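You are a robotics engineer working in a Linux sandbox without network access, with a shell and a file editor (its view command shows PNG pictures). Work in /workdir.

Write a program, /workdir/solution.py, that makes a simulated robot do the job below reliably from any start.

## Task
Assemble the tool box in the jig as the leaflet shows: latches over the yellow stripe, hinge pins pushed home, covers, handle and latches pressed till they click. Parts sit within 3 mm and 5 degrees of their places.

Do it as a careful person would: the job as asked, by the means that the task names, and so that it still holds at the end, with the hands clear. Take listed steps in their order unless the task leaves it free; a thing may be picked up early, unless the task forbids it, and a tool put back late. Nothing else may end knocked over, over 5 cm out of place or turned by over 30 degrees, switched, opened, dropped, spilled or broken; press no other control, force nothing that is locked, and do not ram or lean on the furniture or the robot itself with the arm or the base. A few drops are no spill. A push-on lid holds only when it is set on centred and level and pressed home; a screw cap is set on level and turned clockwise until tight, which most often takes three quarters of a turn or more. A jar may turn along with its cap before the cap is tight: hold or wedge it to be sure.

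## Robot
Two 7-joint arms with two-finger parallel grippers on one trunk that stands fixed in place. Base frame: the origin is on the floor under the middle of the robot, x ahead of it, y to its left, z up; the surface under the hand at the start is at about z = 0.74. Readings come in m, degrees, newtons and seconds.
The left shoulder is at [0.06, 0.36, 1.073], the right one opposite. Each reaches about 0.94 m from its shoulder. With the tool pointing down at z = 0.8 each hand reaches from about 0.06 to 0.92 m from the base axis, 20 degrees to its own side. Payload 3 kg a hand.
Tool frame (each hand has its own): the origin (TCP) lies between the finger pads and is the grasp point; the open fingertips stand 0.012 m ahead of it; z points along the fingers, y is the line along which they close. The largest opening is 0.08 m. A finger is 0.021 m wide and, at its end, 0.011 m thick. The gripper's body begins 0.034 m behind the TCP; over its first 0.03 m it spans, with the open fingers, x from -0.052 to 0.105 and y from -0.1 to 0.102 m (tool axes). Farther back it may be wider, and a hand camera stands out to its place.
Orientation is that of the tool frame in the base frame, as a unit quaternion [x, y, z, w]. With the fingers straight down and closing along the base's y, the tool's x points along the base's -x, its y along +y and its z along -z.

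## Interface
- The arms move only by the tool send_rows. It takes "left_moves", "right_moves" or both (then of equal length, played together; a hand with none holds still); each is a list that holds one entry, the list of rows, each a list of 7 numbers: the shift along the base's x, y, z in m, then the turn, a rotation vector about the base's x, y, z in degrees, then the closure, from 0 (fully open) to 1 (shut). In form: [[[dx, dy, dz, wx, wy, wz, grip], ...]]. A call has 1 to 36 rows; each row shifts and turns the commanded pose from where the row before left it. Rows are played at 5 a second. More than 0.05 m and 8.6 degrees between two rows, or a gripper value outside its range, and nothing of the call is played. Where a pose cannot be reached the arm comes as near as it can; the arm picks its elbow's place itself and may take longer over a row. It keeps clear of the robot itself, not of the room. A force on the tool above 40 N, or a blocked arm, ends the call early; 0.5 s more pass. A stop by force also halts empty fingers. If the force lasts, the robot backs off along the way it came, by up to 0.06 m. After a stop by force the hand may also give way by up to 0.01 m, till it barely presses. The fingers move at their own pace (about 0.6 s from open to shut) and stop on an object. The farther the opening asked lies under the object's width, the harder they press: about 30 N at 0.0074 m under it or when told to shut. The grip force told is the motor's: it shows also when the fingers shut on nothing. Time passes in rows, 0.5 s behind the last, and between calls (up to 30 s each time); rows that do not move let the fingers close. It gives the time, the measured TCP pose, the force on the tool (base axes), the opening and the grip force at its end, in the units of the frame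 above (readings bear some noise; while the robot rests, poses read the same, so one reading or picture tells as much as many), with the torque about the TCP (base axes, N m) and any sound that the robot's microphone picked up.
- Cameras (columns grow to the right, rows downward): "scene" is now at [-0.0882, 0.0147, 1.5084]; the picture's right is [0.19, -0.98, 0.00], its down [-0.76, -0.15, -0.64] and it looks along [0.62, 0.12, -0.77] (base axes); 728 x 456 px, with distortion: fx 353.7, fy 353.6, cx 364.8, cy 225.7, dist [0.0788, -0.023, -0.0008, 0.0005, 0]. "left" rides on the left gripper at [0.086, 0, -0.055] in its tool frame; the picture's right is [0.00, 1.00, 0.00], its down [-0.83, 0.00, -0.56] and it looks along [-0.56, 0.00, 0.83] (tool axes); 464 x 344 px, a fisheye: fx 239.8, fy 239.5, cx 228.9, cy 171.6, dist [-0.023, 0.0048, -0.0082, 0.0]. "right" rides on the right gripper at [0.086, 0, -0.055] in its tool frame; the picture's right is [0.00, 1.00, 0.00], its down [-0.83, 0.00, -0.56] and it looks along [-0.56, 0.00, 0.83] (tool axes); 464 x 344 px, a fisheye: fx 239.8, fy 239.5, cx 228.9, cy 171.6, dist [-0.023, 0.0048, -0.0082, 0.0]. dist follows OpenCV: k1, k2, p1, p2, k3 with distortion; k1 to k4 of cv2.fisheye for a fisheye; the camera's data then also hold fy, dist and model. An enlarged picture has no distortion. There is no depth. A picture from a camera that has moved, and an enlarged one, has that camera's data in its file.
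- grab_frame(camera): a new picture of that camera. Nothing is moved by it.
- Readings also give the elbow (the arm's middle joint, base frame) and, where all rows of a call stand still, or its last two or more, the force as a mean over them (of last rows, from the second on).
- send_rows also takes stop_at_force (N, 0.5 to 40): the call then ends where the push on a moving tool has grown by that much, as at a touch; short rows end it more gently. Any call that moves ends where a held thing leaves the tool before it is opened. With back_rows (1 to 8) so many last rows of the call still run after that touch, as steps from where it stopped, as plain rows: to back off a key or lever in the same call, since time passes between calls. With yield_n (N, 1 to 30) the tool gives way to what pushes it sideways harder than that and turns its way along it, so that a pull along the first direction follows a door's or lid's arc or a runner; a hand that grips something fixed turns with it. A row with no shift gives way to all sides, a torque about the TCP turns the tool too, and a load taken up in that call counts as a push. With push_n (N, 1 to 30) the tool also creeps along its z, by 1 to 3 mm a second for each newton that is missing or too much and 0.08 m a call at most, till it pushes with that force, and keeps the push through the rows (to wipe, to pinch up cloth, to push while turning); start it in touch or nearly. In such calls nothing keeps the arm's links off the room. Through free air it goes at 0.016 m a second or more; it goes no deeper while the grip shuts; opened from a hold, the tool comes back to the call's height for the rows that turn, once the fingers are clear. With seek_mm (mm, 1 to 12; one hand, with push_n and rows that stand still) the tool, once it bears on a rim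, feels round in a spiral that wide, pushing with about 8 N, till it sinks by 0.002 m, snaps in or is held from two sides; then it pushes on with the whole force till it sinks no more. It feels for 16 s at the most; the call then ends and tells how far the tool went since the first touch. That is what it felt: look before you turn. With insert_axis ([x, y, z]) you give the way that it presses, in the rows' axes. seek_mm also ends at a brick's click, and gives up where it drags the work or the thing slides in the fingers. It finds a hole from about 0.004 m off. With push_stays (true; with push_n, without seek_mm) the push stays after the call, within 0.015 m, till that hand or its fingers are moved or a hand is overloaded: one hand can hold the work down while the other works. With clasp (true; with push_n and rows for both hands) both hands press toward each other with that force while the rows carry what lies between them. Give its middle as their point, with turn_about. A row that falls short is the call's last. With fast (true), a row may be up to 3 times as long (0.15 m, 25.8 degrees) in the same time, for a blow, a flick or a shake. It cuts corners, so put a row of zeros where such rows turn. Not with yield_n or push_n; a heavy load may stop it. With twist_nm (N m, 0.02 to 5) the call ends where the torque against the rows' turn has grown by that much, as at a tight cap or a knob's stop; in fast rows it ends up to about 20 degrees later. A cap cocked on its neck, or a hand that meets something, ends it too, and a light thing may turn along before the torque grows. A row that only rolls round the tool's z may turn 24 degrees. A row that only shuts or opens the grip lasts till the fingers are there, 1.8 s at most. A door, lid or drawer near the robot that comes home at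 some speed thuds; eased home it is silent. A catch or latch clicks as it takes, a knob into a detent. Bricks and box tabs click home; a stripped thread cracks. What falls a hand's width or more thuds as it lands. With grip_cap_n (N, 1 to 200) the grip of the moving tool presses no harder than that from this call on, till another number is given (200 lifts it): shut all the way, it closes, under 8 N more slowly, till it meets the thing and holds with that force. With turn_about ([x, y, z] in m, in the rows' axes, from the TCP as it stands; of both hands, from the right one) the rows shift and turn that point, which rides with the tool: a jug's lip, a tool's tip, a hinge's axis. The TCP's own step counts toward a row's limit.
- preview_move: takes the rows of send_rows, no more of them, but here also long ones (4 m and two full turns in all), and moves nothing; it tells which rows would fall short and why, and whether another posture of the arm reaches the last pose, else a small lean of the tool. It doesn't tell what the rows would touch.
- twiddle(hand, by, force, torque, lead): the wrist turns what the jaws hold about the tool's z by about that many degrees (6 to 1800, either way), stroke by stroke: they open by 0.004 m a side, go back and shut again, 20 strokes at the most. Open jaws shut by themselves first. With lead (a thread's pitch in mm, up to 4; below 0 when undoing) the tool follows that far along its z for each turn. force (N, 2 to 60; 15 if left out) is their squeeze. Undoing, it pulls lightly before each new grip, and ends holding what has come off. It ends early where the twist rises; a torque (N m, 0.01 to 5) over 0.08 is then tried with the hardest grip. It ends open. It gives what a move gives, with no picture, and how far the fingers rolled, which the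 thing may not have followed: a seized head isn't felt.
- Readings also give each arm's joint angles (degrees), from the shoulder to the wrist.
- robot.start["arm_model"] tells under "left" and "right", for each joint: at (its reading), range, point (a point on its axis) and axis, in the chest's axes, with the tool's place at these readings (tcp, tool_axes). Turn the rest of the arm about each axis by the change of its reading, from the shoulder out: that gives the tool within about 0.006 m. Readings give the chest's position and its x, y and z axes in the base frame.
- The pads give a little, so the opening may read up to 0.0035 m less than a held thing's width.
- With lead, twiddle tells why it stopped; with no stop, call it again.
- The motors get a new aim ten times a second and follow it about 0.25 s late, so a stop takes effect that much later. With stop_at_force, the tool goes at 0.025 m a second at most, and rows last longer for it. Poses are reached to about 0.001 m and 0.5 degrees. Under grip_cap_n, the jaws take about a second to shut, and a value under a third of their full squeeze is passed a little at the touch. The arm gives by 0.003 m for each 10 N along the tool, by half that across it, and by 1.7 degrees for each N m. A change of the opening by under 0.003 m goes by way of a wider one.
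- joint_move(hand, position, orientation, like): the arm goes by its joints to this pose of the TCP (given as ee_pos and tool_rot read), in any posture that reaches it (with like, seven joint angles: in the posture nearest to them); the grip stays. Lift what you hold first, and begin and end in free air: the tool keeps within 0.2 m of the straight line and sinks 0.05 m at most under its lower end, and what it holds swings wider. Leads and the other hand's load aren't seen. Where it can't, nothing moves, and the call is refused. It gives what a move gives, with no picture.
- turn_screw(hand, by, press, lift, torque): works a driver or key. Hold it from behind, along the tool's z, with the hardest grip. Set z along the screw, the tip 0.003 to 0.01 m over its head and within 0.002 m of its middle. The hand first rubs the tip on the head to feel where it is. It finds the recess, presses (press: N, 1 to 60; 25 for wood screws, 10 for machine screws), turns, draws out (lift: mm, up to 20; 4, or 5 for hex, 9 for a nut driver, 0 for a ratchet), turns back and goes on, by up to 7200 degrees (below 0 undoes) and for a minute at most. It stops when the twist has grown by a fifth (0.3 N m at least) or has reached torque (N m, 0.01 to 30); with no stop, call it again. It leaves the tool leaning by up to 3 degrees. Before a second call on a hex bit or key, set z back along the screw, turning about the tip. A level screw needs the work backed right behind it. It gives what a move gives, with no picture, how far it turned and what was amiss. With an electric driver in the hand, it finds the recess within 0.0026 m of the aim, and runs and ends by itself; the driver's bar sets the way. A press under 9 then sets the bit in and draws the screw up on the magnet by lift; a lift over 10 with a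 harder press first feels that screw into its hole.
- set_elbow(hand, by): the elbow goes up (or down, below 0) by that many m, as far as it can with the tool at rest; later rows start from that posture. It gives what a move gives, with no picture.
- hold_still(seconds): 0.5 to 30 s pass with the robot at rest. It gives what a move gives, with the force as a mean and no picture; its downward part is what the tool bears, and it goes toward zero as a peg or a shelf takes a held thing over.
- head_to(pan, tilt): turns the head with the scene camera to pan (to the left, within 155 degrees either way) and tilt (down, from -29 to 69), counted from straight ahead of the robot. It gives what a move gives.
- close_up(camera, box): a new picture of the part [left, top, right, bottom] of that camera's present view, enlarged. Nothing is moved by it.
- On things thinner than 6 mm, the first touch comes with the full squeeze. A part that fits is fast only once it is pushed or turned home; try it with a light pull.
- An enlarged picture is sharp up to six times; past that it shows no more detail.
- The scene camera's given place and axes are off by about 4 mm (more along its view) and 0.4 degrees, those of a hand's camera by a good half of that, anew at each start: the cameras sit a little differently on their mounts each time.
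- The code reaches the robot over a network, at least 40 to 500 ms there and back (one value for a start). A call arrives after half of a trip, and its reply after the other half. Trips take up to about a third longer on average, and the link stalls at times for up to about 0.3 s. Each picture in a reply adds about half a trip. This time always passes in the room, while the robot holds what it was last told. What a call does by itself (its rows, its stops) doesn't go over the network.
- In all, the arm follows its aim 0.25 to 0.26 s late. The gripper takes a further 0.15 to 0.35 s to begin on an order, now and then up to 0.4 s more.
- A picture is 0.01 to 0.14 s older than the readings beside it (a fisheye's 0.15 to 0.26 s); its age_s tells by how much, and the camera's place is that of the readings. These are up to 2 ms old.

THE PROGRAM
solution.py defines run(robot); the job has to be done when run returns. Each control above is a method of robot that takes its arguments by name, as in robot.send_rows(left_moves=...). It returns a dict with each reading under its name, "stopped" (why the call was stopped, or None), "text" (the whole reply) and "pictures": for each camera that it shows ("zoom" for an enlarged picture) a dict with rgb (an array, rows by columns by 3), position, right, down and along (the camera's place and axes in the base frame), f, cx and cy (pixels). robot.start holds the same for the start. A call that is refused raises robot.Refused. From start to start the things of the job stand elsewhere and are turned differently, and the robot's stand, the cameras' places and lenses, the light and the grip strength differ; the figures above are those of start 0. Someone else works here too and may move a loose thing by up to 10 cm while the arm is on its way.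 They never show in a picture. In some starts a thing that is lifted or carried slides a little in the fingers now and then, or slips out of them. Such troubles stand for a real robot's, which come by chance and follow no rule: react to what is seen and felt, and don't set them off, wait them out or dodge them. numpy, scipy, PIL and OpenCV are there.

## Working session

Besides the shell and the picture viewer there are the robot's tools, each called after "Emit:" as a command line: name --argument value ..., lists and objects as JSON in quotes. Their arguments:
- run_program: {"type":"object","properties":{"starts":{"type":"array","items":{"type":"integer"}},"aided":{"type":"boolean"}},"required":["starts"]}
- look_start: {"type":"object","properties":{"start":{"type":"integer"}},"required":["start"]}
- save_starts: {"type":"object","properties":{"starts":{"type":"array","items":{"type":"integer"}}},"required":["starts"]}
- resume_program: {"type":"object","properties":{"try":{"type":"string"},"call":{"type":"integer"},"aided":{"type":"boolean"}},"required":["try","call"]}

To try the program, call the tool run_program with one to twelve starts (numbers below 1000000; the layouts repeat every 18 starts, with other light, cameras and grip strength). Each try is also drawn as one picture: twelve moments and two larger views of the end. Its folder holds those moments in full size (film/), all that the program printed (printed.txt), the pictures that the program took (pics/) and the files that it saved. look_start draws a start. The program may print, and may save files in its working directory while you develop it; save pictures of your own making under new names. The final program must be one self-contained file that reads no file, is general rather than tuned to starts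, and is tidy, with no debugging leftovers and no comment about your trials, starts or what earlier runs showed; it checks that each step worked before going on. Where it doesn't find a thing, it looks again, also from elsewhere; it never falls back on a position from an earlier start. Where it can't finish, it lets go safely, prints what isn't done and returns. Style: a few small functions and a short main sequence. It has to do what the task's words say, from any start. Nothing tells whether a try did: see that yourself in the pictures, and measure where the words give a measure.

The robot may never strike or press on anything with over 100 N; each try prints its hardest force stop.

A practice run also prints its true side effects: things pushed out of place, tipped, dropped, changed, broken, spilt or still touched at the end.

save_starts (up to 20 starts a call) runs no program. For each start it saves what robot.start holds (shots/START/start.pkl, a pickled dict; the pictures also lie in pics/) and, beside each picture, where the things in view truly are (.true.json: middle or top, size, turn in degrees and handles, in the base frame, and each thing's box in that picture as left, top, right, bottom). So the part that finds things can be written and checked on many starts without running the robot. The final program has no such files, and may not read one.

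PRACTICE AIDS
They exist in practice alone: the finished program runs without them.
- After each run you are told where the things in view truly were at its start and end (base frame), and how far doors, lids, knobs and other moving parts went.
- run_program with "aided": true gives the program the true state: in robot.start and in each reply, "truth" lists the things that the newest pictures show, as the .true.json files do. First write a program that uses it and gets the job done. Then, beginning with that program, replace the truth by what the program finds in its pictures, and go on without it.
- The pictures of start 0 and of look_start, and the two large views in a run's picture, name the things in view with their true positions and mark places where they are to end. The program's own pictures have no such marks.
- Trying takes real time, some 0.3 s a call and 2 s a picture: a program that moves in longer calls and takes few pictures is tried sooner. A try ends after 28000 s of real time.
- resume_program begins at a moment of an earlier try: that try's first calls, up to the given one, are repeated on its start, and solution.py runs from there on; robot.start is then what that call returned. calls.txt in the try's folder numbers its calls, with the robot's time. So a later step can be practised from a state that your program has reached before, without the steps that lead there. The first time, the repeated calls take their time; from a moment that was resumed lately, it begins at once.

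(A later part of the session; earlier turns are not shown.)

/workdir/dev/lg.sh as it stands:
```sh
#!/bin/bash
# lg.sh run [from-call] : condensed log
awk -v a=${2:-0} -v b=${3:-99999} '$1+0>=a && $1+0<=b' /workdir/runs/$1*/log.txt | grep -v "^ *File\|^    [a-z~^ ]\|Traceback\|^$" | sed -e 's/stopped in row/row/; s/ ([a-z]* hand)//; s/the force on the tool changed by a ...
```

Emit:
run_program --starts '[32,28,33,39,26,20,18,24]'

```text
start 32: the program ran to its end; ended at 3561 s after 1947 calls; force stops 12, the hardest at 41 N; side effects: none; picture: runs/029_start32/film.png
truly, at the start (base frame, m): tool box body middle [0.729, 0.303, 0.784], turned -89.0 degrees; small box lid middle [0.819, -0.398, 0.756], turned -83.0 degrees; divider middle [0.538, 0.137, 0.772], turned -90.0 degrees; divider middle [0.538, 0.093, 0.772], turned -90.0 degrees; parts cup middle [0.567, 0.462, 0.769], turned 74.0 degrees; parts cup middle [0.492, 0.285, 0.769], turned -66.0 degrees; parts cup middle [0.589, 0.346, 0.769], turned -82.0 degrees; parts cup middle [0.595, 0.236, 0.769], turned -82.0 degrees; hinge pin middle [0.525, 0.032, 0.765], turned -90.0 degrees; bit holder middle [0.522, -0.283, 0.747], turned -47.0 degrees; hinge pin middle [0.525, -0.012, 0.765], turned -90.0 degrees; bit holder middle [0.464, -0.071, 0.747], turned -173.0 degrees; compartment cover middle [0.608, -0.39, 0.75], turned -102.0 degrees; clip latch middle [0.824, -0.082, 0.754], turned 45.0 degrees; compartment cover middle [0.519, -0.57, 0.75], turned 152.0 degrees; clip latch middle [0.808, -0.165, 0.758], turned 103.0 degrees
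truly, at the end (base frame, m): tool box body middle [0.719, -0.05, 0.796], turned -90.0 degrees; small box lid middle [0.717, -0.05, 0.832], turned -90.0 degrees; divider middle [0.715, -0.093, 0.784], turned -90.0 degrees; divider middle [0.715, -0.007, 0.784], turned 90.0 degrees; parts cup middle [0.746, 0.039, 0.785], turned -90.0 degrees; parts cup middle [0.684, 0.036, 0.785], turned 90.0 degrees; parts cup middle [0.685, -0.138, 0.785], turned 90.0 degrees; parts cup middle [0.746, -0.138, 0.785], turned -90.0 degrees; hinge pin middle [0.788, 0.061, 0.832], turned -180.0 degrees; bit holder middle [0.715, 0.05, 0.833], turned 90.0 degrees; hinge pin middle [0.789, -0.161, 0.832], turned 1.0 degrees; bit holder middle [0.715, -0.15, 0.833], turned 90.0 degrees; compartment cover middle [0.715, 0.05, 0.854], turned 90.0 degrees; clip latch middle [0.642, 0.025, 0.832], turned -90.0 degrees; compartment cover middle [0.715, -0.15, 0.854], turned 90.0 degrees; clip latch middle [0.835, -0.162, 0.747], turned 93.0 degrees
132 the latch has slipped out of the fingers
176 the latch has slipped out of the fingers
220 the latch has slipped out of the fingers
262 the latch has slipped out of the fingers
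310 the latch has slipped out of the fingers
554 the lid is not where it was
591 the lid is not where it was
1077 the lid could not be brought to its place
1226 the fingers met something beside the lid
1326 the lid does not sit in its place
1499 the fingers met something beside the holder
1665 the latch cannot be gripped
1698 the latch cannot be gripped
1731 the latch cannot be gripped
1767 the latch cannot be gripped
1800 the latch cannot be gripped
1836 the latch cannot be gripped
1870 the latch cannot be gripped
1906 the latch cannot be gripped
1939 the latch cannot be gripped
Stopped because the latch cannot be gripped. Not done: latch.

start 28: the program ran to its end; ended at 3677 s after 2103 calls; force stops 1, the hardest at 40 N; side effects: none; picture: runs/029_start28/film.png
truly, at the start (base frame, m): tool box body middle [0.802, 0.258, 0.784], turned -95.0 degrees; small box lid middle [0.772, -0.42, 0.756], turned -91.0 degrees; divider middle [0.588, 0.087, 0.772], turned -90.0 degrees; divider middle [0.588, 0.043, 0.772], turned -90.0 degrees; parts cup middle [0.57, 0.431, 0.769], turned -29.0 degrees; parts cup middle [0.546, 0.279, 0.769], turned 8.0 degrees; parts cup middle [0.647, 0.317, 0.769], turned -106.0 degrees; parts cup middle [0.645, 0.215, 0.769], turned -86.0 degrees; hinge pin middle [0.575, -0.018, 0.765], turned -90.0 degrees; bit holder middle [0.585, -0.302, 0.747], turned -108.0 degrees; hinge pin middle [0.575, -0.062, 0.765], turned -90.0 degrees; bit holder middle [0.59, -0.36, 0.747], turned -87.0 degrees; compartment cover middle [0.573, -0.438, 0.75], turned -104.0 degrees; clip latch middle [0.748, -0.266, 0.755], turned -89.0 degrees; compartment cover middle [0.657, -0.657, 0.75], turned 58.0 degrees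; clip latch middle [0.513, -0.057, 0.747], turned -36.0 degrees
truly, at the end (base frame, m): tool box body middle [0.77, -0.101, 0.796], turned -90.0 degrees; small box lid middle [0.768, -0.101, 0.832], turned -90.0 degrees; divider middle [0.766, -0.144, 0.784], turned -90.0 degrees; divider middle [0.766, -0.057, 0.784], turned 90.0 degrees; parts cup middle [0.735, -0.013, 0.785], turned 90.0 degrees; parts cup middle [0.797, -0.013, 0.785], turned -90.0 degrees; parts cup middle [0.734, -0.187, 0.785], turned -90.0 degrees; parts cup middle [0.797, -0.187, 0.785], turned -90.0 degrees; hinge pin middle [0.84, 0.011, 0.832], turned -179.0 degrees; bit holder middle [0.766, 0.0, 0.833], turned 90.0 degrees; hinge pin middle [0.84, -0.212, 0.832], turned -1.0 degrees; bit holder middle [0.766, -0.201, 0.833], turned 90.0 degrees; compartment cover middle [0.766, 0.0, 0.854], turned 90.0 degrees; clip latch middle [0.693, -0.176, 0.832], turned -90.0 degrees; compartment cover middle [0.766, -0.201, 0.854], turned 90.0 degrees; clip latch middle [0.693, -0.026, 0.832], turned -90.0 degrees
140 the body has slipped out of the fingers
187 the body is not between the fingers as it was
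195 the body is not between the fingers as it was
660 the right hand did not get where it was going
665 the latch has slipped out of the fingers
706 the fingers did not close on the latch
856 the latch cannot be gripped
1466 the latch could not be brought to its place
1701 the fingers did not close on the latch
1742 the fingers did not close on the latch
1786 the fingers did not close on the latch
1827 the fingers did not close on the latch
2022 the fingers met something beside the latch

start 33: the program ran to its end; ended at 1283 s after 790 calls; force stops 0; side effects: none; picture: runs/029_start33/film.png
truly, at the start (base frame, m): tool box body middle [0.724, 0.26, 0.784], turned -85.0 degrees; small box lid middle [0.664, -0.373, 0.756], turned -94.0 degrees; divider middle [0.488, 0.137, 0.772], turned -90.0 degrees; divider middle [0.488, 0.093, 0.772], turned -90.0 degrees; parts cup middle [0.434, 0.31, 0.769], turned -91.0 degrees; parts cup middle [0.451, 0.197, 0.769], turned 179.0 degrees; parts cup middle [0.497, 0.503, 0.769], turned 153.0 degrees; parts cup middle [0.57, 0.319, 0.769], turned -111.0 degrees; hinge pin middle [0.475, 0.032, 0.765], turned -90.0 degrees; bit holder middle [0.488, -0.232, 0.747], turned -83.0 degrees; hinge pin middle [0.475, -0.012, 0.765], turned -90.0 degrees; bit holder middle [0.504, -0.315, 0.747], turned -79.0 degrees; compartment cover middle [0.475, -0.394, 0.75], turned -95.0 degrees; clip latch middle [0.539, -0.011, 0.747], turned 5.0 degrees; compartment cover middle [0.468, -0.576, 0.75], turned 143.0 degrees; clip latch middle [0.405, -0.059, 0.749], turned 104.0 degrees
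truly, at the end (base frame, m): tool box body middle [0.67, -0.051, 0.796], turned -90.0 degrees; small box lid middle [0.668, -0.051, 0.832], turned -90.0 degrees; divider middle [0.665, -0.008, 0.784], turned -90.0 degrees; divider middle [0.666, -0.094, 0.784], turned -90.0 degrees; parts cup middle [0.636, 0.036, 0.785], turned -90.0 degrees; parts cup middle [0.697, 0.036, 0.785], turned -90.0 degrees; parts cup middle [0.635, -0.139, 0.785], turned -90.0 degrees; parts cup middle [0.696, -0.138, 0.785], turned 90.0 degrees; hinge pin middle [0.74, 0.06, 0.832], turned -179.0 degrees; bit holder middle [0.666, 0.049, 0.833], turned 90.0 degrees; hinge pin middle [0.74, -0.162, 0.832], turned -1.0 degrees; bit holder middle [0.666, -0.151, 0.833], turned -90.0 degrees; compartment cover middle [0.666, 0.049, 0.854], turned 90.0 degrees; clip latch middle [0.593, -0.126, 0.832], turned -90.0 degrees; compartment cover middle [0.666, -0.151, 0.854], turned 90.0 degrees; clip latch middle [0.593, 0.024, 0.832], turned -90.0 degrees
618 the handle does not go in

start 39: the program ran to its end; ended at 1219 s after 703 calls; force stops 0; side effects: none; picture: runs/029_start39/film.png
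truly, at the start (base frame, m): tool box body middle [0.747, 0.329, 0.784], turned -88.0 degrees; small box lid middle [0.927, -0.348, 0.756], turned 137.0 degrees; divider middle [0.538, 0.187, 0.772], turned -90.0 degrees; divider middle [0.538, 0.143, 0.772], turned -90.0 degrees; parts cup middle [0.493, 0.503, 0.769], turned -119.0 degrees; parts cup middle [0.498, 0.264, 0.769], turned 16.0 degrees; parts cup middle [0.594, 0.446, 0.769], turned 2.0 degrees; parts cup middle [0.612, 0.3, 0.769], turned -99.0 degrees; hinge pin middle [0.525, 0.082, 0.765], turned -90.0 degrees; bit holder middle [0.598, 0.057, 0.747], turned -2.0 degrees; hinge pin middle [0.525, 0.038, 0.765], turned -90.0 degrees; bit holder middle [0.623, -0.217, 0.747], turned 28.0 degrees; compartment cover middle [0.582, -0.345, 0.75], turned -89.0 degrees; clip latch middle [0.578, -0.05, 0.747], turned -123.0 degrees; compartment cover middle [0.542, -0.526, 0.75], turned -11.0 degrees; clip latch middle [0.573, -0.133, 0.747], turned 90.0 degrees
truly, at the end (base frame, m): tool box body middle [0.719, -0.001, 0.796], turned -90.0 degrees; small box lid middle [0.718, 0.0, 0.832], turned -90.0 degrees; divider middle [0.716, -0.044, 0.784], turned -90.0 degrees; divider middle [0.715, 0.042, 0.784], turned 90.0 degrees; parts cup middle [0.684, 0.086, 0.785], turned -90.0 degrees; parts cup middle [0.745, 0.087, 0.785], turned -90.0 degrees; parts cup middle [0.684, -0.088, 0.785], turned 90.0 degrees; parts cup middle [0.747, -0.087, 0.785], turned 90.0 degrees; hinge pin middle [0.789, 0.111, 0.832], turned 180.0 degrees; bit holder middle [0.715, -0.101, 0.833], turned -90.0 degrees; hinge pin middle [0.79, -0.111, 0.832], turned 0.0 degrees; bit holder middle [0.715, 0.1, 0.833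], turned -90.0 degrees; compartment cover middle [0.715, 0.1, 0.854], turned 90.0 degrees; clip latch middle [0.642, 0.074, 0.832], turned -90.0 degrees; compartment cover middle [0.716, -0.1, 0.854], turned -89.0 degrees; clip latch middle [0.643, -0.076, 0.832], turned -90.0 degrees
325 the lid is not where it was

start 26: the program ran to its end; ended at 2006 s after 1031 calls; force stops 1, the hardest at 40 N; side effects: none; picture: runs/029_start26/film.png
truly, at the start (base frame, m): tool box body middle [0.808, 0.328, 0.784], turned -76.0 degrees; small box lid middle [0.788, -0.432, 0.756], turned 79.0 degrees; divider middle [0.588, 0.187, 0.772], turned -90.0 degrees; divider middle [0.588, 0.143, 0.772], turned -90.0 degrees; parts cup middle [0.599, 0.501, 0.769], turned -98.0 degrees; parts cup middle [0.529, 0.292, 0.769], turned -29.0 degrees; parts cup middle [0.615, 0.4, 0.769], turned -78.0 degrees; parts cup middle [0.638, 0.265, 0.769], turned -108.0 degrees; hinge pin middle [0.575, 0.082, 0.765], turned -90.0 degrees; bit holder middle [0.576, -0.213, 0.747], turned 90.0 degrees; hinge pin middle [0.575, 0.038, 0.765], turned -90.0 degrees; bit holder middle [0.582, -0.284, 0.747], turned -87.0 degrees; compartment cover middle [0.582, -0.356, 0.75], turned -86.0 degrees; clip latch middle [0.742, -0.163, 0.757], turned -28.0 degrees; compartment cover middle [0.583, -0.493, 0.75], turned 108.0 degrees; clip latch middle [0.596, -0.122, 0.75], turned -23.0 degrees
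truly, at the end (base frame, m): tool box body middle [0.77, 0.0, 0.796], turned -90.0 degrees; small box lid middle [0.768, 0.0, 0.832], turned -90.0 degrees; divider middle [0.766, -0.042, 0.784], turned -90.0 degrees; divider middle [0.766, 0.044, 0.784], turned 90.0 degrees; parts cup middle [0.797, 0.088, 0.785], turned 90.0 degrees; parts cup middle [0.736, 0.088, 0.785], turned 90.0 degrees; parts cup middle [0.736, -0.087, 0.785], turned 90.0 degrees; parts cup middle [0.797, -0.088, 0.785], turned 90.0 degrees; hinge pin middle [0.839, 0.112, 0.832], turned 179.0 degrees; bit holder middle [0.765, 0.101, 0.833], turned -90.0 degrees; hinge pin middle [0.84, -0.111, 0.832], turned 0.0 degrees; bit holder middle [0.766, -0.1, 0.833], turned 90.0 degrees; compartment cover middle [0.765, 0.1, 0.854], turned 90.0 degrees; clip latch middle [0.693, -0.075, 0.832], turned -89.0 degrees; compartment cover middle [0.766, -0.1, 0.854], turned -90.0 degrees; clip latch middle [0.692, 0.075, 0.832], turned -90.0 degrees
611 the handle is not where it was
766 the fingers met something beside the latch
806 the fingers met something beside the latch
849 the fingers met something beside the latch
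889 the fingers met something beside the latch

start 20: the program ran to its end; ended at 1560 s after 927 calls; force stops 0; side effects: none; picture: runs/029_start20/film.png
truly, at the start (base frame, m): tool box body middle [0.692, 0.39, 0.784], turned -122.0 degrees; small box lid middle [0.694, -0.417, 0.756], turned -135.0 degrees; divider middle [0.438, 0.187, 0.772], turned -90.0 degrees; divider middle [0.438, 0.143, 0.772], turned -90.0 degrees; parts cup middle [0.373, 0.448, 0.769], turned 88.0 degrees; parts cup middle [0.407, 0.302, 0.769], turned -90.0 degrees; parts cup middle [0.477, 0.407, 0.769], turned -77.0 degrees; parts cup middle [0.497, 0.273, 0.769], turned -81.0 degrees; hinge pin middle [0.425, 0.082, 0.765], turned -90.0 degrees; bit holder middle [0.6, -0.226, 0.747], turned -98.0 degrees; hinge pin middle [0.425, 0.038, 0.765], turned -90.0 degrees; bit holder middle [0.435, -0.257, 0.747], turned -105.0 degrees; compartment cover middle [0.455, -0.368, 0.75], turned -99.0 degrees; clip latch middle [0.499, 0.104, 0.747], turned 166.0 degrees; compartment cover middle [0.433, -0.516, 0.75], turned 122.0 degrees; clip latch middle [0.373, -0.134, 0.75], turned -175.0 degrees
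truly, at the end (base frame, m): tool box body middle [0.619, 0.001, 0.796], turned -90.0 degrees; small box lid middle [0.617, 0.0, 0.832], turned -90.0 degrees; divider middle [0.616, 0.044, 0.784], turned -90.0 degrees; divider middle [0.616, -0.043, 0.784], turned -90.0 degrees; parts cup middle [0.585, 0.087, 0.785], turned 90.0 degrees; parts cup middle [0.647, 0.088, 0.785], turned -90.0 degrees; parts cup middle [0.585, -0.087, 0.785], turned -90.0 degrees; parts cup middle [0.646, -0.086, 0.785], turned 90.0 degrees; hinge pin middle [0.689, -0.111, 0.832], turned 1.0 degrees; bit holder middle [0.615, -0.1, 0.833], turned -90.0 degrees; hinge pin middle [0.689, 0.112, 0.832], turned 179.0 degrees; bit holder middle [0.615, 0.101, 0.833], turned 90.0 degrees; compartment cover middle [0.615, 0.1, 0.854], turned 90.0 degrees; clip latch middle [0.542, 0.075, 0.832], turned -90.0 degrees; compartment cover middle [0.615, -0.1, 0.854], turned 90.0 degrees; clip latch middle [0.542, -0.075, 0.832], turned -90.0 degrees
253 the body does not go in
302 the body has slipped out of the fingers
513 the handle has slipped out of the fingers

start 18: the program ran to its end; ended at 983 s after 615 calls; force stops 0; side effects: none; picture: runs/029_start18/film.png
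truly, at the start (base frame, m): tool box body middle [0.753, 0.48, 0.784], turned -99.0 degrees; small box lid middle [0.655, -0.254, 0.756], turned -103.0 degrees; divider middle [0.438, 0.287, 0.772], turned -90.0 degrees; divider middle [0.438, 0.243, 0.772], turned -90.0 degrees; parts cup middle [0.39, 0.564, 0.769], turned -149.0 degrees; parts cup middle [0.397, 0.419, 0.769], turned 24.0 degrees; parts cup middle [0.529, 0.526, 0.769], turned -91.0 degrees; parts cup middle [0.584, 0.392, 0.769], turned -51.0 degrees; hinge pin middle [0.425, 0.182, 0.765], turned -90.0 degrees; bit holder middle [0.454, -0.324, 0.747], turned -85.0 degrees; hinge pin middle [0.425, 0.138, 0.765], turned -90.0 degrees; bit holder middle [0.467, -0.165, 0.747], turned -86.0 degrees; compartment cover middle [0.431, -0.232, 0.75], turned -92.0 degrees; clip latch middle [0.369, -0.023, 0.75], turned -176.0 degrees; compartment cover middle [0.46, -0.396, 0.75], turned 94.0 degrees; clip latch middle [0.405, -0.021, 0.777], turned -90.0 degrees
truly, at the end (base frame, m): tool box body middle [0.62, 0.1, 0.796], turned -90.0 degrees; small box lid middle [0.619, 0.1, 0.832], turned -90.0 degrees; divider middle [0.616, 0.057, 0.784], turned 90.0 degrees; divider middle [0.616, 0.143, 0.784], turned -90.0 degrees; parts cup middle [0.647, 0.187, 0.785], turned -90.0 degrees; parts cup middle [0.585, 0.188, 0.785], turned 90.0 degrees; parts cup middle [0.585, 0.013, 0.785], turned -90.0 degrees; parts cup middle [0.646, 0.013, 0.785], turned 90.0 degrees; hinge pin middle [0.69, 0.211, 0.832], turned -179.0 degrees; hinge pin middle [0.69, -0.012, 0.832], turned -1.0 degrees; bit holder middle [0.616, 0.0, 0.833], turned -90.0 degrees; compartment cover middle [0.616, 0.2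, 0.854], turned 90.0 degrees; clip latch middle [0.543, 0.025, 0.832], turned -91.0 degrees; compartment cover middle [0.616, -0.001, 0.854], turned 90.0 degrees; clip latch middle [0.543, 0.175, 0.832], turned -90.0 degrees; short handle middle [0.616, 0.1, 0.851], turned -90.0 degrees
359 the fingers did not close on the holder

start 24: the program ran to its end; ended at 1149 s after 576 calls; force stops 0; side effects: none; picture: runs/029_start24/film.png
truly, at the start (base frame, m): tool box body middle [0.709, 0.268, 0.784], turned -105.0 degrees; small box lid middle [0.761, -0.487, 0.756], turned -111.0 degrees; divider middle [0.488, 0.137, 0.772], turned -90.0 degrees; divider middle [0.488, 0.093, 0.772], turned -90.0 degrees; parts cup middle [0.487, 0.455, 0.769], turned -174.0 degrees; parts cup middle [0.45, 0.22, 0.769], turned -14.0 degrees; parts cup middle [0.454, 0.352, 0.769], turned -79.0 degrees; parts cup middle [0.548, 0.238, 0.769], turned -89.0 degrees; hinge pin middle [0.475, 0.032, 0.765], turned -90.0 degrees; bit holder middle [0.553, -0.252, 0.747], turned -112.0 degrees; hinge pin middle [0.475, -0.012, 0.765], turned -90.0 degrees; bit holder middle [0.488, -0.326, 0.747], turned -89.0 degrees; compartment cover middle [0.519, -0.386, 0.75], turned -91.0 degrees; clip latch middle [0.526, -0.162, 0.747], turned -174.0 degrees; compartment cover middle [0.545, -0.521, 0.75], turned -38.0 degrees; clip latch middle [0.564, -0.021, 0.756], turned -112.0 degrees
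truly, at the end (base frame, m): tool box body middle [0.669, -0.05, 0.796], turned -90.0 degrees; small box lid middle [0.668, -0.05, 0.832], turned -90.0 degrees; divider middle [0.666, -0.007, 0.784], turned -90.0 degrees; divider middle [0.666, -0.093, 0.784], turned -90.0 degrees; parts cup middle [0.635, 0.036, 0.785], turned 90.0 degrees; parts cup middle [0.697, 0.037, 0.785], turned 90.0 degrees; parts cup middle [0.635, -0.137, 0.785], turned 90.0 degrees; parts cup middle [0.697, -0.137, 0.785], turned 90.0 degrees; hinge pin middle [0.74, 0.061, 0.832], turned -180.0 degrees; bit holder middle [0.666, -0.151, 0.833], turned -90.0 degrees; hinge pin middle [0.74, -0.161, 0.832], turned -1.0 degrees; bit holder middle [0.666, 0.05, 0.833], turned 90.0 degrees; compartment cover middle [0.666, 0.05, 0.854], turned 90.0 degrees; clip latch middle [0.593, -0.125, 0.832], turned -90.0 degrees; compartment cover middle [0.666, -0.151, 0.854], turned -90.0 degrees; clip latch middle [0.593, 0.025, 0.832], turned -90.0 degrees
```

```bash
cd /workdir; W=165 dev/lg.sh 029_start32 112 400 | grep -v "study\|fit LATCH" | head -70
```

```text
112 195.1 examined latch [104, 108, 112] [816.6 -83.9 763.5] (array([823.7, -81.9, 754.9]), [-0.15, 0.98, -0.15], 45) real 18
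112 195.1 === assemble body [0 0 0] real 256
112 195.1 set_aside LATCH@[808 -165 758]
116 215.1 pick LATCH@[808 -165 758] Hold(right c14.4 w13 at [815 -167 771] spin -76 lean [15 1] post [11 66 0 57 17 55 78])
119 223.1 closed 11.1 of 12.7 F [0 0.5 0.2]
120 225.0 ! right row 5: TOUCH [] at [814.9 -166.8 770.4] F [1.6, -1.1, -0.5] w 11.1
126 245.6 ! right row 12: the force on the tool passed its limit at 41 N (the readings are from after the stop) [] at [818.4 -165.6 771.6] F [-6.7, -2.4, 1.6] w 11.3
131 263.1 ! right row 13: the force on the tool passed its limit at 40 N (the readings are from after the stop) [] at [821.8 -165 776.4] F [-11.5, -2.1, -0.4] w 12.0
132 266.7 TROUBLE the latch has slipped out of the fingers
142 278.5 search LATCH@[819 -162 768] 
166 317.5 examined latch [158, 162, 166] [822.7 -160.9 762.3] (array([813 , -163.2, 758.7]), [-0.04, 0.99, 0.11], 104) real 53
166 317.5 === assemble body [0 0 0] real 413
166 317.5 set_aside LATCH@[813 -163 759]
170 354.8 pick LATCH@[813 -164 759] Hold(right c11.8 w13 at [819 -165 772] spin 104 lean [15 -3] post [12 64 0 62 18 48 -103])
173 362.2 closed 11.3 of 12.7 F [3 0.7 -0.1]
174 363.8 ! right row 4: the force on the tool passed its limit at 40 N (the readings are from after the stop) [] at [819.1 -165.5 777.6] F [1.2, -0.3, 1.8] w 11.2
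176 370.3 ! right row 10: the force on the tool passed its limit at 40 N (the readings are from after the stop) [] at [821 -165.3 780.8] F [-0.2, -1.4, 2.4] w 0.1
176 370.3 TROUBLE the latch has slipped out of the fingers
188 383.0 search LATCH@[815 -164 767] 
212 421.9 examined latch [204, 208, 212] [822.3 -161.1 763.2] (array([812.9, -163.3, 759.1]), [-0.04, 1.0, 0.08], 104) real 0
212 421.9 === assemble body [0 0 0] real 502
212 421.9 set_aside LATCH@[813 -163 759]
216 432.2 pick LATCH@[813 -163 759] Hold(right c18.0 w13 at [819 -161 770] spin 104 lean [-1 -5] post [15 65 0 61 -2 49 -87])
219 440.1 closed 11.0 of 12.7 F [1.3 0.8 2.7]
220 441.8 ! right row 5: the force on the tool passed its limit at 40 N (the readings are from after the stop) [] at [817.8 -161.2 778.7] F [-0.4, 0.0, 1.7] w 0.0
220 441.8 TROUBLE the latch has slipped out of the fingers
221 443.3 ! left row 2: the force on the tool passed its limit at 40 N (the readings are from after the stop) [] at [379.7 540 1129] F [-1.1, -0.8, 0.1] w 80.1
229 450.9 search LATCH@[812 -163 768] 
253 489.2 examined latch [245, 249, 253] [819.9 -161.3 763] (array([811.2, -163.9, 758.9]), [-0.04, 1.0, 0.06], 105) real 1
253 489.2 === assemble body [0 0 0] real 569
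253 489.2 set_aside LATCH@[811 -164 759]
257 499.9 pick LATCH@[812 -164 759] Hold(right c19.7 w13 at [818 -162 769] spin -75 lean [-1 -4] post [15 65 0 59 -2 51 91])
259 507.1 ! right row 8: TOUCH [] at [818.1 -162.1 769.2] F [0.3, 0.0, 0.8] w 24.5
260 508.4 ! right row 1: the force on the tool passed its limit at 40 N (the readings are from after the stop) [] at [817.4 -162.1 769.1] F [-1.2, -0.6, 0.6] w 11.4
260 508.4 closed 11.4 of 12.7 F [-1.2 -0.6 0.6]
261 510.5 set_down Hold(right c4.2 w13 at [693 -559 757] spin 29 lean [0 0] post [-17 46 0 98 0 35 -47])
262 511.7 ! right row 2: the force on the tool passed its limit at 40 N (the readings are from after the stop) [] at [815.5 -162 778.3] F [0.7, 0.3, -0.3] w 0.0
262 511.7 TROUBLE the latch has slipped out of the fingers
263 512.6 ! left row 1: the force on the tool passed its limit at 40 N (the readings are from after the stop) [] at [379.7 540.1 1129.4] F [-0.4, 0.2, 1.1] w 80.1
264 513.6 ! right row 1: the force on the tool passed its limit at 40 N (the readings are from after the stop) [] at [814.9 -162.2 779.2] F [0.4, 0.5, 1.5] w 0.0
271 519.9 search LATCH@[810 -164 768] 
295 560.5 examined latch [287, 291, 295] [819.8 -161 763.2] (array([811.1, -163.7, 759]), [-0.03, 1.0, 0.04], 107) real 0
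295 560.5 === assemble body [0 0 0] real 641
295 560.5 set_aside LATCH@[811 -164 759]
299 571.8 pick LATCH@[811 -164 759] Hold(right c20.9 w13 at [816 -158 772] spin 106 lean [-16 -7] post [18 67 0 56 -21 56 -76])
302 579.5 closed 11.0 of 12.7 F [1.9 0.4 0]
303 581.5 ! right row 5: TOUCH [] at [816.3 -158.7 771.3] F [2.0, 1.1, -0.1] w 11.0
309 600.0 ! right row 1: the force on the tool passed its limit at 40 N (the readings are from after the stop) [] at [819 -156.6 778.7] F [-10.6, 0.3, 13.1] w 11.8
310 601.2 ! right row 2: the force on the tool passed its limit at 40 N (the readings are from after the stop) [] at [819.9 -156.4 780.6] F [-0.4, 1.3, 2.2] w 0.3
310 601.2 TROUBLE the latch has slipped out of the fingers
320 614.0 search LATCH@[815 -161 768] 
344 652.1 examined latch [336, 340, 344] [833 -162.5 757.5] (array([834.8, -161.5, 746.8]), [-0.0, 1.0, 0.0], 93) real 10
344 652.1 === assemble body [0 0 0] real 735
344 652.1 set_aside LATCH@[825 -82 755]
348 669.4 pick LATCH@[824 -82 755] Hold(right c12.0 w13 at [827 -91 768] spin 41 lean [22 -11] post [17 66 0 62 29 36 -46])
351 676.9 closed 11.1 of 12.7 F [-0.2 -0.6 0.2]
352 678.7 set_down Hold(right c5.6 w13 at [658 -506 761] spin 89 lean [32 -0] post [-20 45 0 98 37 54 -137])
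358 690.9 ! right row 8: TOUCH [] at [658.2 -506.9 762.6] F [-0.3, -0.6, 0.7] w 11.1
358 690.9 let go [449.7 -33.3 -10.9 -0.2 -127.4 -126.9] F [-0.3 -0.6 0.7]
367 708.4 fit red pic 367 d [-0.6 -0.3 0.2 -0 -0 -0.2] q 0.73 0.65 mid [594.7 235.8 769.4] yaw 97.7
367 708.4 fit red pic 367 d [-0.7 -0 0 -0 0.1 -0.4] q 0.66 0.93 mid [588.7 345.5 769.2] yaw 98.2
367 708.4 fit BODY pic 367 d [0.1 -0.2 -0.5 -0.1 0.4 -0.3] q 0.59 0.54 mid [729.6 302.8 784] yaw -89.0
367 708.4 pick BODY@[730 303 784] Hold(left c0.4 w2 at [662 302 800] spin -88 lean [-0 0] post [5 33 0 114 0 32 -83])
370 715.8 closed 2.9 of 2.5 F [0.1 0.4 -0.1]
371 717.6 insert Hold(left c0.0 w2 at [651 -50 812] spin -90 lean [0 0] post [34 49 0 83 0 47 -55]) JIG@[715 -50 761] [0 0 0 0 0 0]
376 724.1 fit BODY pic 376 d [-0.4 0.2 -0.6 0.4 -0.2 -0] q 0.85 0.61 mid [718.8 -49.7 825.9] yaw -90.1
376 724.1 fit JIG pic 376 d [0 -0 -0 0 -0 0] q 0.43 0.43 mid [714.8 -50 761] yaw -90.0
380 733.5 let go [1 -0.5 1.2 -0 -0 0] F [-0.6 0.9 3.8]
384 738.4 fit BODY pic 384 d [0.4 -0.6 0.7 -0.5 0.4 0.1] q 0.84 0.58 mid [718.3 -50.4 797.2] yaw -90.0
384 738.4 off [0.1 -1 0.1]
```

```bash
cd /workdir; W=150 dev/lg.sh 029_start32 500 1400 | grep -v "study\|fit \|closed\|let go" | cut -c1-130 | head -90
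```

```text
500 968.9 pick red@[595 236 769] Hold(right c5.2 w2 at [593 236 795] spin 7 lean [2 -12] post [49 63 0 61 -10 46 48])
504 976.7 insert Hold(right c1.1 w2 at [743 -137 811] spin 0 lean [0 -12] post [18 45 0 95 -7 28 24]) BODY@[718 -50 797] [87 31 4 
517 1001.8 off [-0.2 0.7 -0.3]
517 1001.8 === assemble red cup [87 -31 4] real 1081
524 1013.7 pick red@[589 346 770] Hold(left c0.8 w2 at [594 346 797] spin 8 lean [-4 24] post [0 34 0 109 4 59 6])
528 1021.1 insert Hold(left c2.3 w2 at [679 -137 812] spin -179 lean [0 -24] post [40 56 0 75 -28 32 -117]) BODY@[718 -50 797] [87
537 1038.7 ! left row 10: TOUCH [] at [679.5 -138.5 859.7] F [-0.2, -0.4, -0.5] w 1.5
546 1058.7 off [1.1 2 0.2]
546 1058.7 === assemble lid [0 0 64.3] real 1138
554 1076.3 TROUBLE the lid is not where it was
563 1086.3 search LID@[816 -398 756] 
587 1123.6 examined lid [579, 583, 587] [763.3 -397.5 786.8] (array([760.2, -342.6, 791.1]), [0.0, 0.42, 0.91], 99) real 155
587 1123.6 === assemble lid [0 0 64.3] real 1370
591 1159.2 TROUBLE the lid is not where it was
603 1173.5 search LID@[760 -343 791] 
627 1208.2 examined lid [619, 623, 627] [758.5 -356.8 789.3] (array([768.6, -354.9, 758.8]), [-0.01, 0.05, -1.0], -81) real 149
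627 1208.2 === assemble lid [0 0 64.3] real 1589
627 1208.2 in_the_way 
627 1208.2 drag LID@[769 -355 759] Hold(right c0.4 w0 at [691 -251 789] spin 90 lean [10 -0] post [8 39 0 106 17 34 -96]) [5.5 -34
631 1246.5 ! right row 7: TOUCH [] at [691 -250.5 785.6] F [-0.3, 0.3, -0.3] w 0.0
641 1257.9 search LID@[773 -383 759] 
665 1292.0 examined lid [657, 661, 665] [768.8 -385.7 787.1] (array([777.6, -380.4, 755.5]), [-0.04, 0.05, -1.0], -79) real 1
665 1292.0 in_the_way 
665 1292.0 drag LID@[778 -380 756] Hold(right c0.1 w0 at [703 -278 789] spin 119 lean [9 5] post [5 42 0 99 13 43 -124]) [6.4 -34.
669 1304.2 ! right row 7: TOUCH [] at [703.2 -278 785.2] F [-1.4, -0.3, 1.5] w 0.0
679 1316.1 search LID@[783 -408 756] 
703 1352.8 examined lid [695, 699, 703] [778.8 -426 787.4] (array([784.9, -407.4, 755.3]), [-0.02, 0.05, -1.0], -79) real 0
703 1352.8 in_the_way 
703 1352.8 drag LID@[785 -407 755] Hold(right c0.1 w0 at [709 -305 787] spin 119 lean [9 5] post [3 43 0 98 12 44 -126]) [6.8 -34.
707 1367.5 ! right row 7: TOUCH [] at [709.1 -306.2 785.3] F [-0.3, 0.0, 1.1] w 0.0
717 1379.6 search LID@[790 -435 755] 
741 1416.7 examined lid [733, 737, 741] [778.9 -418.5 791.5] (array([793 , -432.6, 756.9]), [0.01, 0.05, -1.0], -78) real 1
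741 1416.7 in_the_way 
741 1416.7 drag LID@[793 -433 757] Hold(right c0.3 w0 at [751 -575 788] spin 29 lean [5 -9] post [-18 49 0 88 12 35 -58]) [7.2 -34
753 1433.8 search LID@[799 -460 757] 
777 1467.9 examined lid [769, 773, 777] [781.3 -431.4 786.4] (array([793.1, -433 , 757.4]), [0.01, 0.05, -1.0], -78) real 27
777 1467.9 in_the_way 
777 1467.9 drag LID@[793 -433 757] Hold(right c0.3 w0 at [751 -575 787] spin 29 lean [5 -9] post [-18 50 0 87 12 36 -58]) [7.2 -34
789 1512.4 search LID@[799 -460 757] 
813 1549.8 examined lid [805, 809, 813] [784.5 -444.3 788.7] (array([792.7, -432.4, 757.4]), [0.0, 0.03, -1.0], -78) real 24
813 1549.8 in_the_way 
813 1549.8 drag LID@[793 -432 757] Hold(right c0.5 w0 at [746 -451 785] spin 150 lean [5 9] post [-8 51 0 80 4 56 -161]) [7.2 -34.
817 1586.3 ! right row 7: TOUCH [] at [744.5 -450.7 783] F [0.2, 0.7, 0.9] w 0.1
827 1599.3 search LID@[798 -460 757] 
851 1635.4 examined lid [843, 847, 851] [786.1 -447.6 791.8] (array([801.8, -463.1, 756.3]), [-0.02, 0.02, -1.0], -76) real 1
851 1635.4 in_the_way 
851 1635.4 drag LID@[802 -463 756] Hold(right c0.2 w0 at [725 -361 787] spin 150 lean [5 9] post [-1 46 0 90 6 51 -155]) [8.3 -34 
855 1648.0 ! right row 7: TOUCH [] at [724.6 -360.8 783.3] F [-0.6, 0.8, 0.8] w 0.0
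865 1660.7 search LID@[808 -490 756] 
889 1695.4 examined lid [881, 885, 889] [804 -514.8 785.4] (array([812.4, -487.8, 757.9]), [-0.0, 0.06, -1.0], -75) real 0
889 1695.4 in_the_way 
889 1695.4 drag LID@[812 -488 758] Hold(right c0.1 w0 at [750 -514 787] spin 59 lean [9 -5] post [-13 48 0 89 14 40 -85]) [9 -33.8
893 1706.2 ! right row 7: TOUCH [] at [750.1 -513.2 785.5] F [0.5, -0.1, 0.3] w 0.0
903 1717.6 search LID@[820 -515 758] 
927 1753.2 examined lid [919, 923, 927] [806.1 -501.7 789.7] (array([822 , -515.9, 756.5]), [0.0, 0.06, -1.0], -74) real 1
927 1753.2 in_the_way 
927 1753.2 drag LID@[822 -516 757] Hold(right c0.2 w0 at [760 -543 786] spin 59 lean [9 -5] post [-16 51 0 83 14 43 -86]) [9.8 -33
931 1764.1 ! right row 7: TOUCH [] at [760 -542.8 785.1] F [1.1, 0.2, 1.0] w 0.1
941 1775.8 search LID@[830 -543 757] 
965 1812.6 examined lid [957, 961, 965] [822.5 -556.7 785] (array([832.1, -544.2, 757.4]), [0.01, 0.04, -1.0], -73) real 0
965 1812.6 in_the_way 
965 1812.6 drag LID@[832 -544 757] Hold(right c4.2 w0 at [806 -670 783] spin -59 lean [-23 -13] post [-21 62 0 69 -33 30 65]) [47.
969 1821.9 ! right row 6: TOUCH [] at [807.5 -670 787.5] F [0.6, -0.6, -0.2] w 0.0
979 1835.7 search LID@[870 -503 757] 
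1003 1872.7 examined lid [995, 999, 1003] [847 -504.9 787.6] (array([864.6, -502.4, 756.3]), [-0.02, 0.05, -1.0], -64) real 0
1003 1872.7 in_the_way 
1003 1872.7 drag LID@[865 -502 756] Hold(right c0.4 w0 at [751 -403 787] spin -59 lean [-9 -5] post [-2 45 0 95 -15 33 69]) [15.1 
1015 1889.5 search LID@[877 -528 756] 
1039 1926.1 examined lid [1031, 1035, 1039] [849.1 -511.7 786.4] (array([863.2, -500.7, 757.2]), [0.02, 0.05, -1.0], -65) real 114
1039 1926.1 in_the_way 
1039 1926.1 drag LID@[863 -501 757] Hold(right c7.2 w0 at [848 -640 784] spin 0 lean [0 -27] post [-19 67 0 62 20 25 -36]) [31.8 1
1043 1964.9 ! right row 7: TOUCH [] at [848.4 -640.6 783] F [-0.6, -0.7, 0.6] w 0.2
1053 1977.0 search LID@[889 -489 757] 
1077 2011.7 examined lid [1069, 1073, 1077] [854.2 -474.5 784] (array([880.1, -491.6, 756.3]), [-0.01, 0.05, -1.0], -59) real 1
1077 2011.7 TROUBLE the lid could not be brought to its place
1086 2021.3 search LID@[880 -492 756] 
1110 2056.5 examined lid [1102, 1106, 1110] [857.6 -478.2 786.7] (array([880.2, -491.6, 756.7]), [-0.0, 0.04, -1.0], -59) real 0
1110 2056.5 === assemble lid [0 0 64.3] real 2620
1110 2056.5 in_the_way 
1110 2056.5 drag LID@[880 -492 757] Hold(right c1.6 w0 at [817 -522 785] spin 0 lean [0 -10] post [-12 58 0 73 3 38 -14]) [18 -30 
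1114 2066.8 ! right row 7: TOUCH [] at [817.4 -521.3 784.1] F [0.1, 0.2, 0.8] w 0.1
1124 2078.8 search LID@[895 -516 757] 
1148 2113.5 examined lid [1140, 1144, 1148] [861.5 -491 780.5] (array([895.8, -518.5, 757.8]), [-0.02, 0.03, -1.0], -57) real 0
1148 2113.5 in_the_way 
1148 2113.5 drag LID@[896 -519 758] Hold(right c0.2 w0 at [772 -433 788] spin -59 lean [-9 -5] post [-4 48 0 89 -13 36 65]) [18.9 
1160 2132.6 search LID@[911 -542 758] 
1184 2166.6 examined lid [1176, 1180, 1184] [867.7 -500.9 783.7] (array([898.8, -515.6, 759.6]), [0.01, -0.05, -1.0], 122) real 15
1184 2166.6 in_the_way 
1184 2166.6 drag LID@[899 -516 760] Hold(right c0.2 w0 at [771 -432 790] spin -59 lean [-9 -5] post [-4 48 0 89 -13 36 66]) [-18.8
1196 2213.2 search LID@[884 -492 760] 
```

```bash
cd /workdir; cat dev/v.py | head -40; cat dev/t.py | head -40; python dev/v.py 3 029_start32:554 029_start32:579 029_start32:583 029_start32:587 029_start32:619 029_start32:623
```

```text
import sys
A=sys.argv; sys.argv=A[:1]
exec(open('/workdir/dev/fits.py').read().split("if __name__")[0])
ims=[]
for a in A[2:]:
    run,n=a.split(':')[:2]; recs,pics,_=load_fits(run); im=cv2.imread(pics[int(n)])[...,::-1].copy()
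    if len(a.split(':'))>2:
        for r in {r[1]:r for r in recs if r[0]==int(n)}.values():
            v,m,prior,sp,oth,fr,res=case(r,pics); im=draw(v,[(m,res)],oth,im)
    ims.append(im)
save(ims,int(A[1]),rot=True)
"""t.py run ... : offline head survey"""
exec(open('/workdir/dev/lib.py').read())
ims=[]; out={}
names={id(v):k for k,v in globals().items() if isinstance(v,Model)}; names.update({id(v):k for k,v in CUPS.items()})
for run in sys.argv[1:]:
    s=int(run.split('start')[1]); T=truth(s); d=[t for t in T if t['name']=='divider']
    Js=(round((d[0]['centre'][0]*1000+177-15)/50)*50+15,round((np.mean([t['centre'][1] for t in d])*1000-165)/50)*50)
    z=[p for p in zooms(run) if p['rgb'].shape[1]==728]; V=[View(p,camera_pose(p)) for p in z][:4]; v=V[0]
    t=time.time(); b=Bench(Fake(s%18))
    def calibrate(b):
        for th in b.things[:3]: th.pose=shift(*Js,752)@turn(z=-90)
    find_station(b,V); first_survey(b,V)
    line=''
    out[s]=[(names[id(th.model)],th.pose,th.kind and th.kind.name) for th in b.things]
    for th in b.things[3:]:
        name=th.kind.name.split()[-1] if th.kind else names[id(th.model)]; c=th.middle; p=th.pose
        tt=[x for x in T if name in x['name'].split()[-1]]
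        if th.lost: e='LOST'
        elif tt:
            x=min(tt,key=lambda x:np.linalg.norm(np.array(x['centre'][:2])*1000-c[:2])); e=(np.linalg.norm(np.array(x['centre'][:2])*1000-c[:2]),wrap((yaw_of(p)-x['yaw'])*(1 if name in('body','lid','latch') else 2)))
            if name=='pin' and e[0]<4 or e[0]<3 and abs(e[1])<7: continue
            e='%d,%d'%e
        else: e='%d,%d'%(*(p[:2,3]-Js),)
        line+=' %s[%s]'%(name[:5],e)
    print(run,round(time.time()-t),line,flush=True)
    pickle.dump(out[s],open('/workdir/dev/bench%d.pkl'%(s%18),'wb'))
```

View /workdir/pics/m.png

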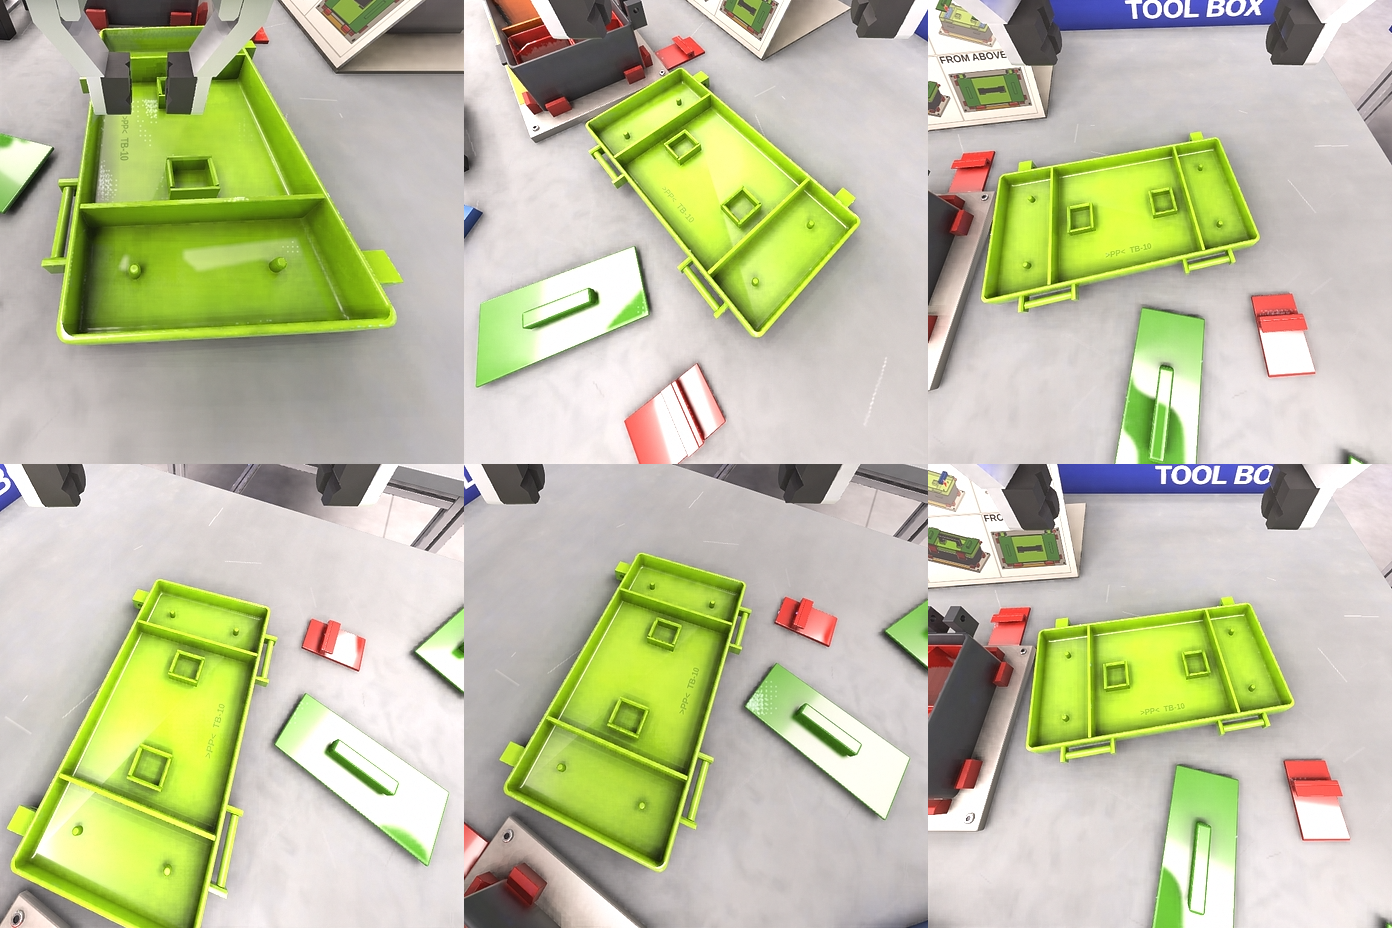

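```bash
cd /workdir; cat dev/lib.py; sed -n 1,30p dev/fits.py; ls dev
```

```text
import os; os.environ['OPENBLAS_NUM_THREADS']='1'
import glob as _g, pickle, json, time, sys
for _f in sorted(_g.glob('/workdir/src/*.py')): exec(compile(open(_f).read(),_f,'exec'))
np.set_printoptions(precision=2,suppress=True,linewidth=200)
class Fake:
    def __init__(s,n): s.start=pickle.load(open(f'/workdir/shots/{n}/start.pkl','rb'))
def pic(f):
    c=json.load(open(f[:-3]+'json')); c['rgb']=cv2.imread(f)[...,::-1].copy(); return c
def zooms(d): return [pic(f) for f in sorted(_g.glob(f'/workdir/runs/{d}/pics/*zoom.png'))]
def truth(n):
    out={}
    for c in ('scene','left','right'):
        for t in json.load(open(f'/workdir/shots/{n%18}/pics/000_{c}.true.json'))['things']: out[t['name'],tuple(t['centre'])]=t
    return list(out.values())
def draw(v,items,others=(),im=None):
    im=np.clip(v.rgb,0,255).astype('u1').copy() if im is None else im
    for m,T in items:
        e=Edges(v,m,T,[o for o in others if o[1] is not T]+list(hand_in(v)),2)
        if not len(e.kind): continue
        for p,k,o in zip(e.pixels,e.kind,e.matched()):
            cv2.circle(im,tuple(np.rint(p*16).astype(int)),12,((0,255,255) if k==2 else (0,0,255)) if o else (255,0,255),-1,cv2.LINE_AA,4)
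    return im
def save(ims,cols,f='/workdir/pics/m.png',rot=False):
    ims=[i[::-1,::-1] if rot else i for i in ims]
    while len(ims)%cols: ims.append(ims[0]*0)
    cv2.imwrite(f,np.vstack([np.hstack(ims[i:i+cols]) for i in range(0,len(ims),cols)])[...,::-1])
if 'hand_in' not in globals():
    def hand_in(v): return []
"""fits.py run pic[:model] ... : draws logged fits (prior pose in a second tile with -p)"""
exec(open('/workdir/dev/lib.py').read())
def model_of(nm): return CUPS[nm] if nm in CUPS else globals()[nm]
def load_fits(run):
    import glob
    d=glob.glob(f'/workdir/runs/{run}*')[0]; out=[]
    with open(d+'/fits.pkl','rb') as f:
        while True:
            try: out.append(pickle.load(f))
            except EOFError: break
    calls=[l for l in open(d+'/calls.txt') if l.strip() and l.split()[0].rstrip(':.').isdigit()]
    zs=sorted(glob.glob(d+'/pics/*zoom.png'),key=lambda f:int(os.path.basename(f).split('_')[0]))
    ns=[int(l.split()[0].rstrip(':.')) for l in calls if 'close_up' in l]
    return out,dict(zip(ns[-len(zs):],zs)),(ns[-len(zs)] if zs else 0)
def case(rec,pics,off=0):
    n,nm,prior,spread,others,frame,res,cam,tool,op,f=rec
    p=pic(pics[n+off]); v=View(p,cam,tool,op,f/p['f'])
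    return v,model_of(nm),prior,spread,[(model_of(m) if m!='hand' else hand_as_seen(40),q) for m,q in others],frame,res
if __name__=='__main__':
    recs,pics,_=load_fits(sys.argv[1]); ims=[]
    off=0
    for a in sys.argv[2:]:
        n=int(a.split(':')[0]); rs=[r for r in recs if r[0]==n and (':' not in a or r[1]==a.split(':')[1])]
        im=None
        for r in {r[1]:r for r in rs}.values():
            v,m,prior,sp,oth,fr,res=case(r,pics,off); im=draw(v,[(m,res)],oth,im)
        ims.append(im)
    save(ims,min(4,len(ims)),rot=True)
ba.py
base0.py
bench0.pkl
bench1.pkl
bench13.pkl
bench2.pkl
bench3.pkl
bench4.pkl
bench5.pkl
bench6.pkl
bench7.pkl
bench8.pkl
bench9.pkl
benches.pkl
benches0.pkl
benches5.pkl
build.py
ed.py
fits.py
ins.py
lg.sh
lib.py
mont.py
mount.py
p.py
pm.py
st.py
t.py
tune.py
util.py
v.py
x_collect.py
x_common.py
x_drag.py
x_explore.py
x_free.py
x_probe.py
x_reach.py
x_servo.py
x_touch.py
x_trace.py
```

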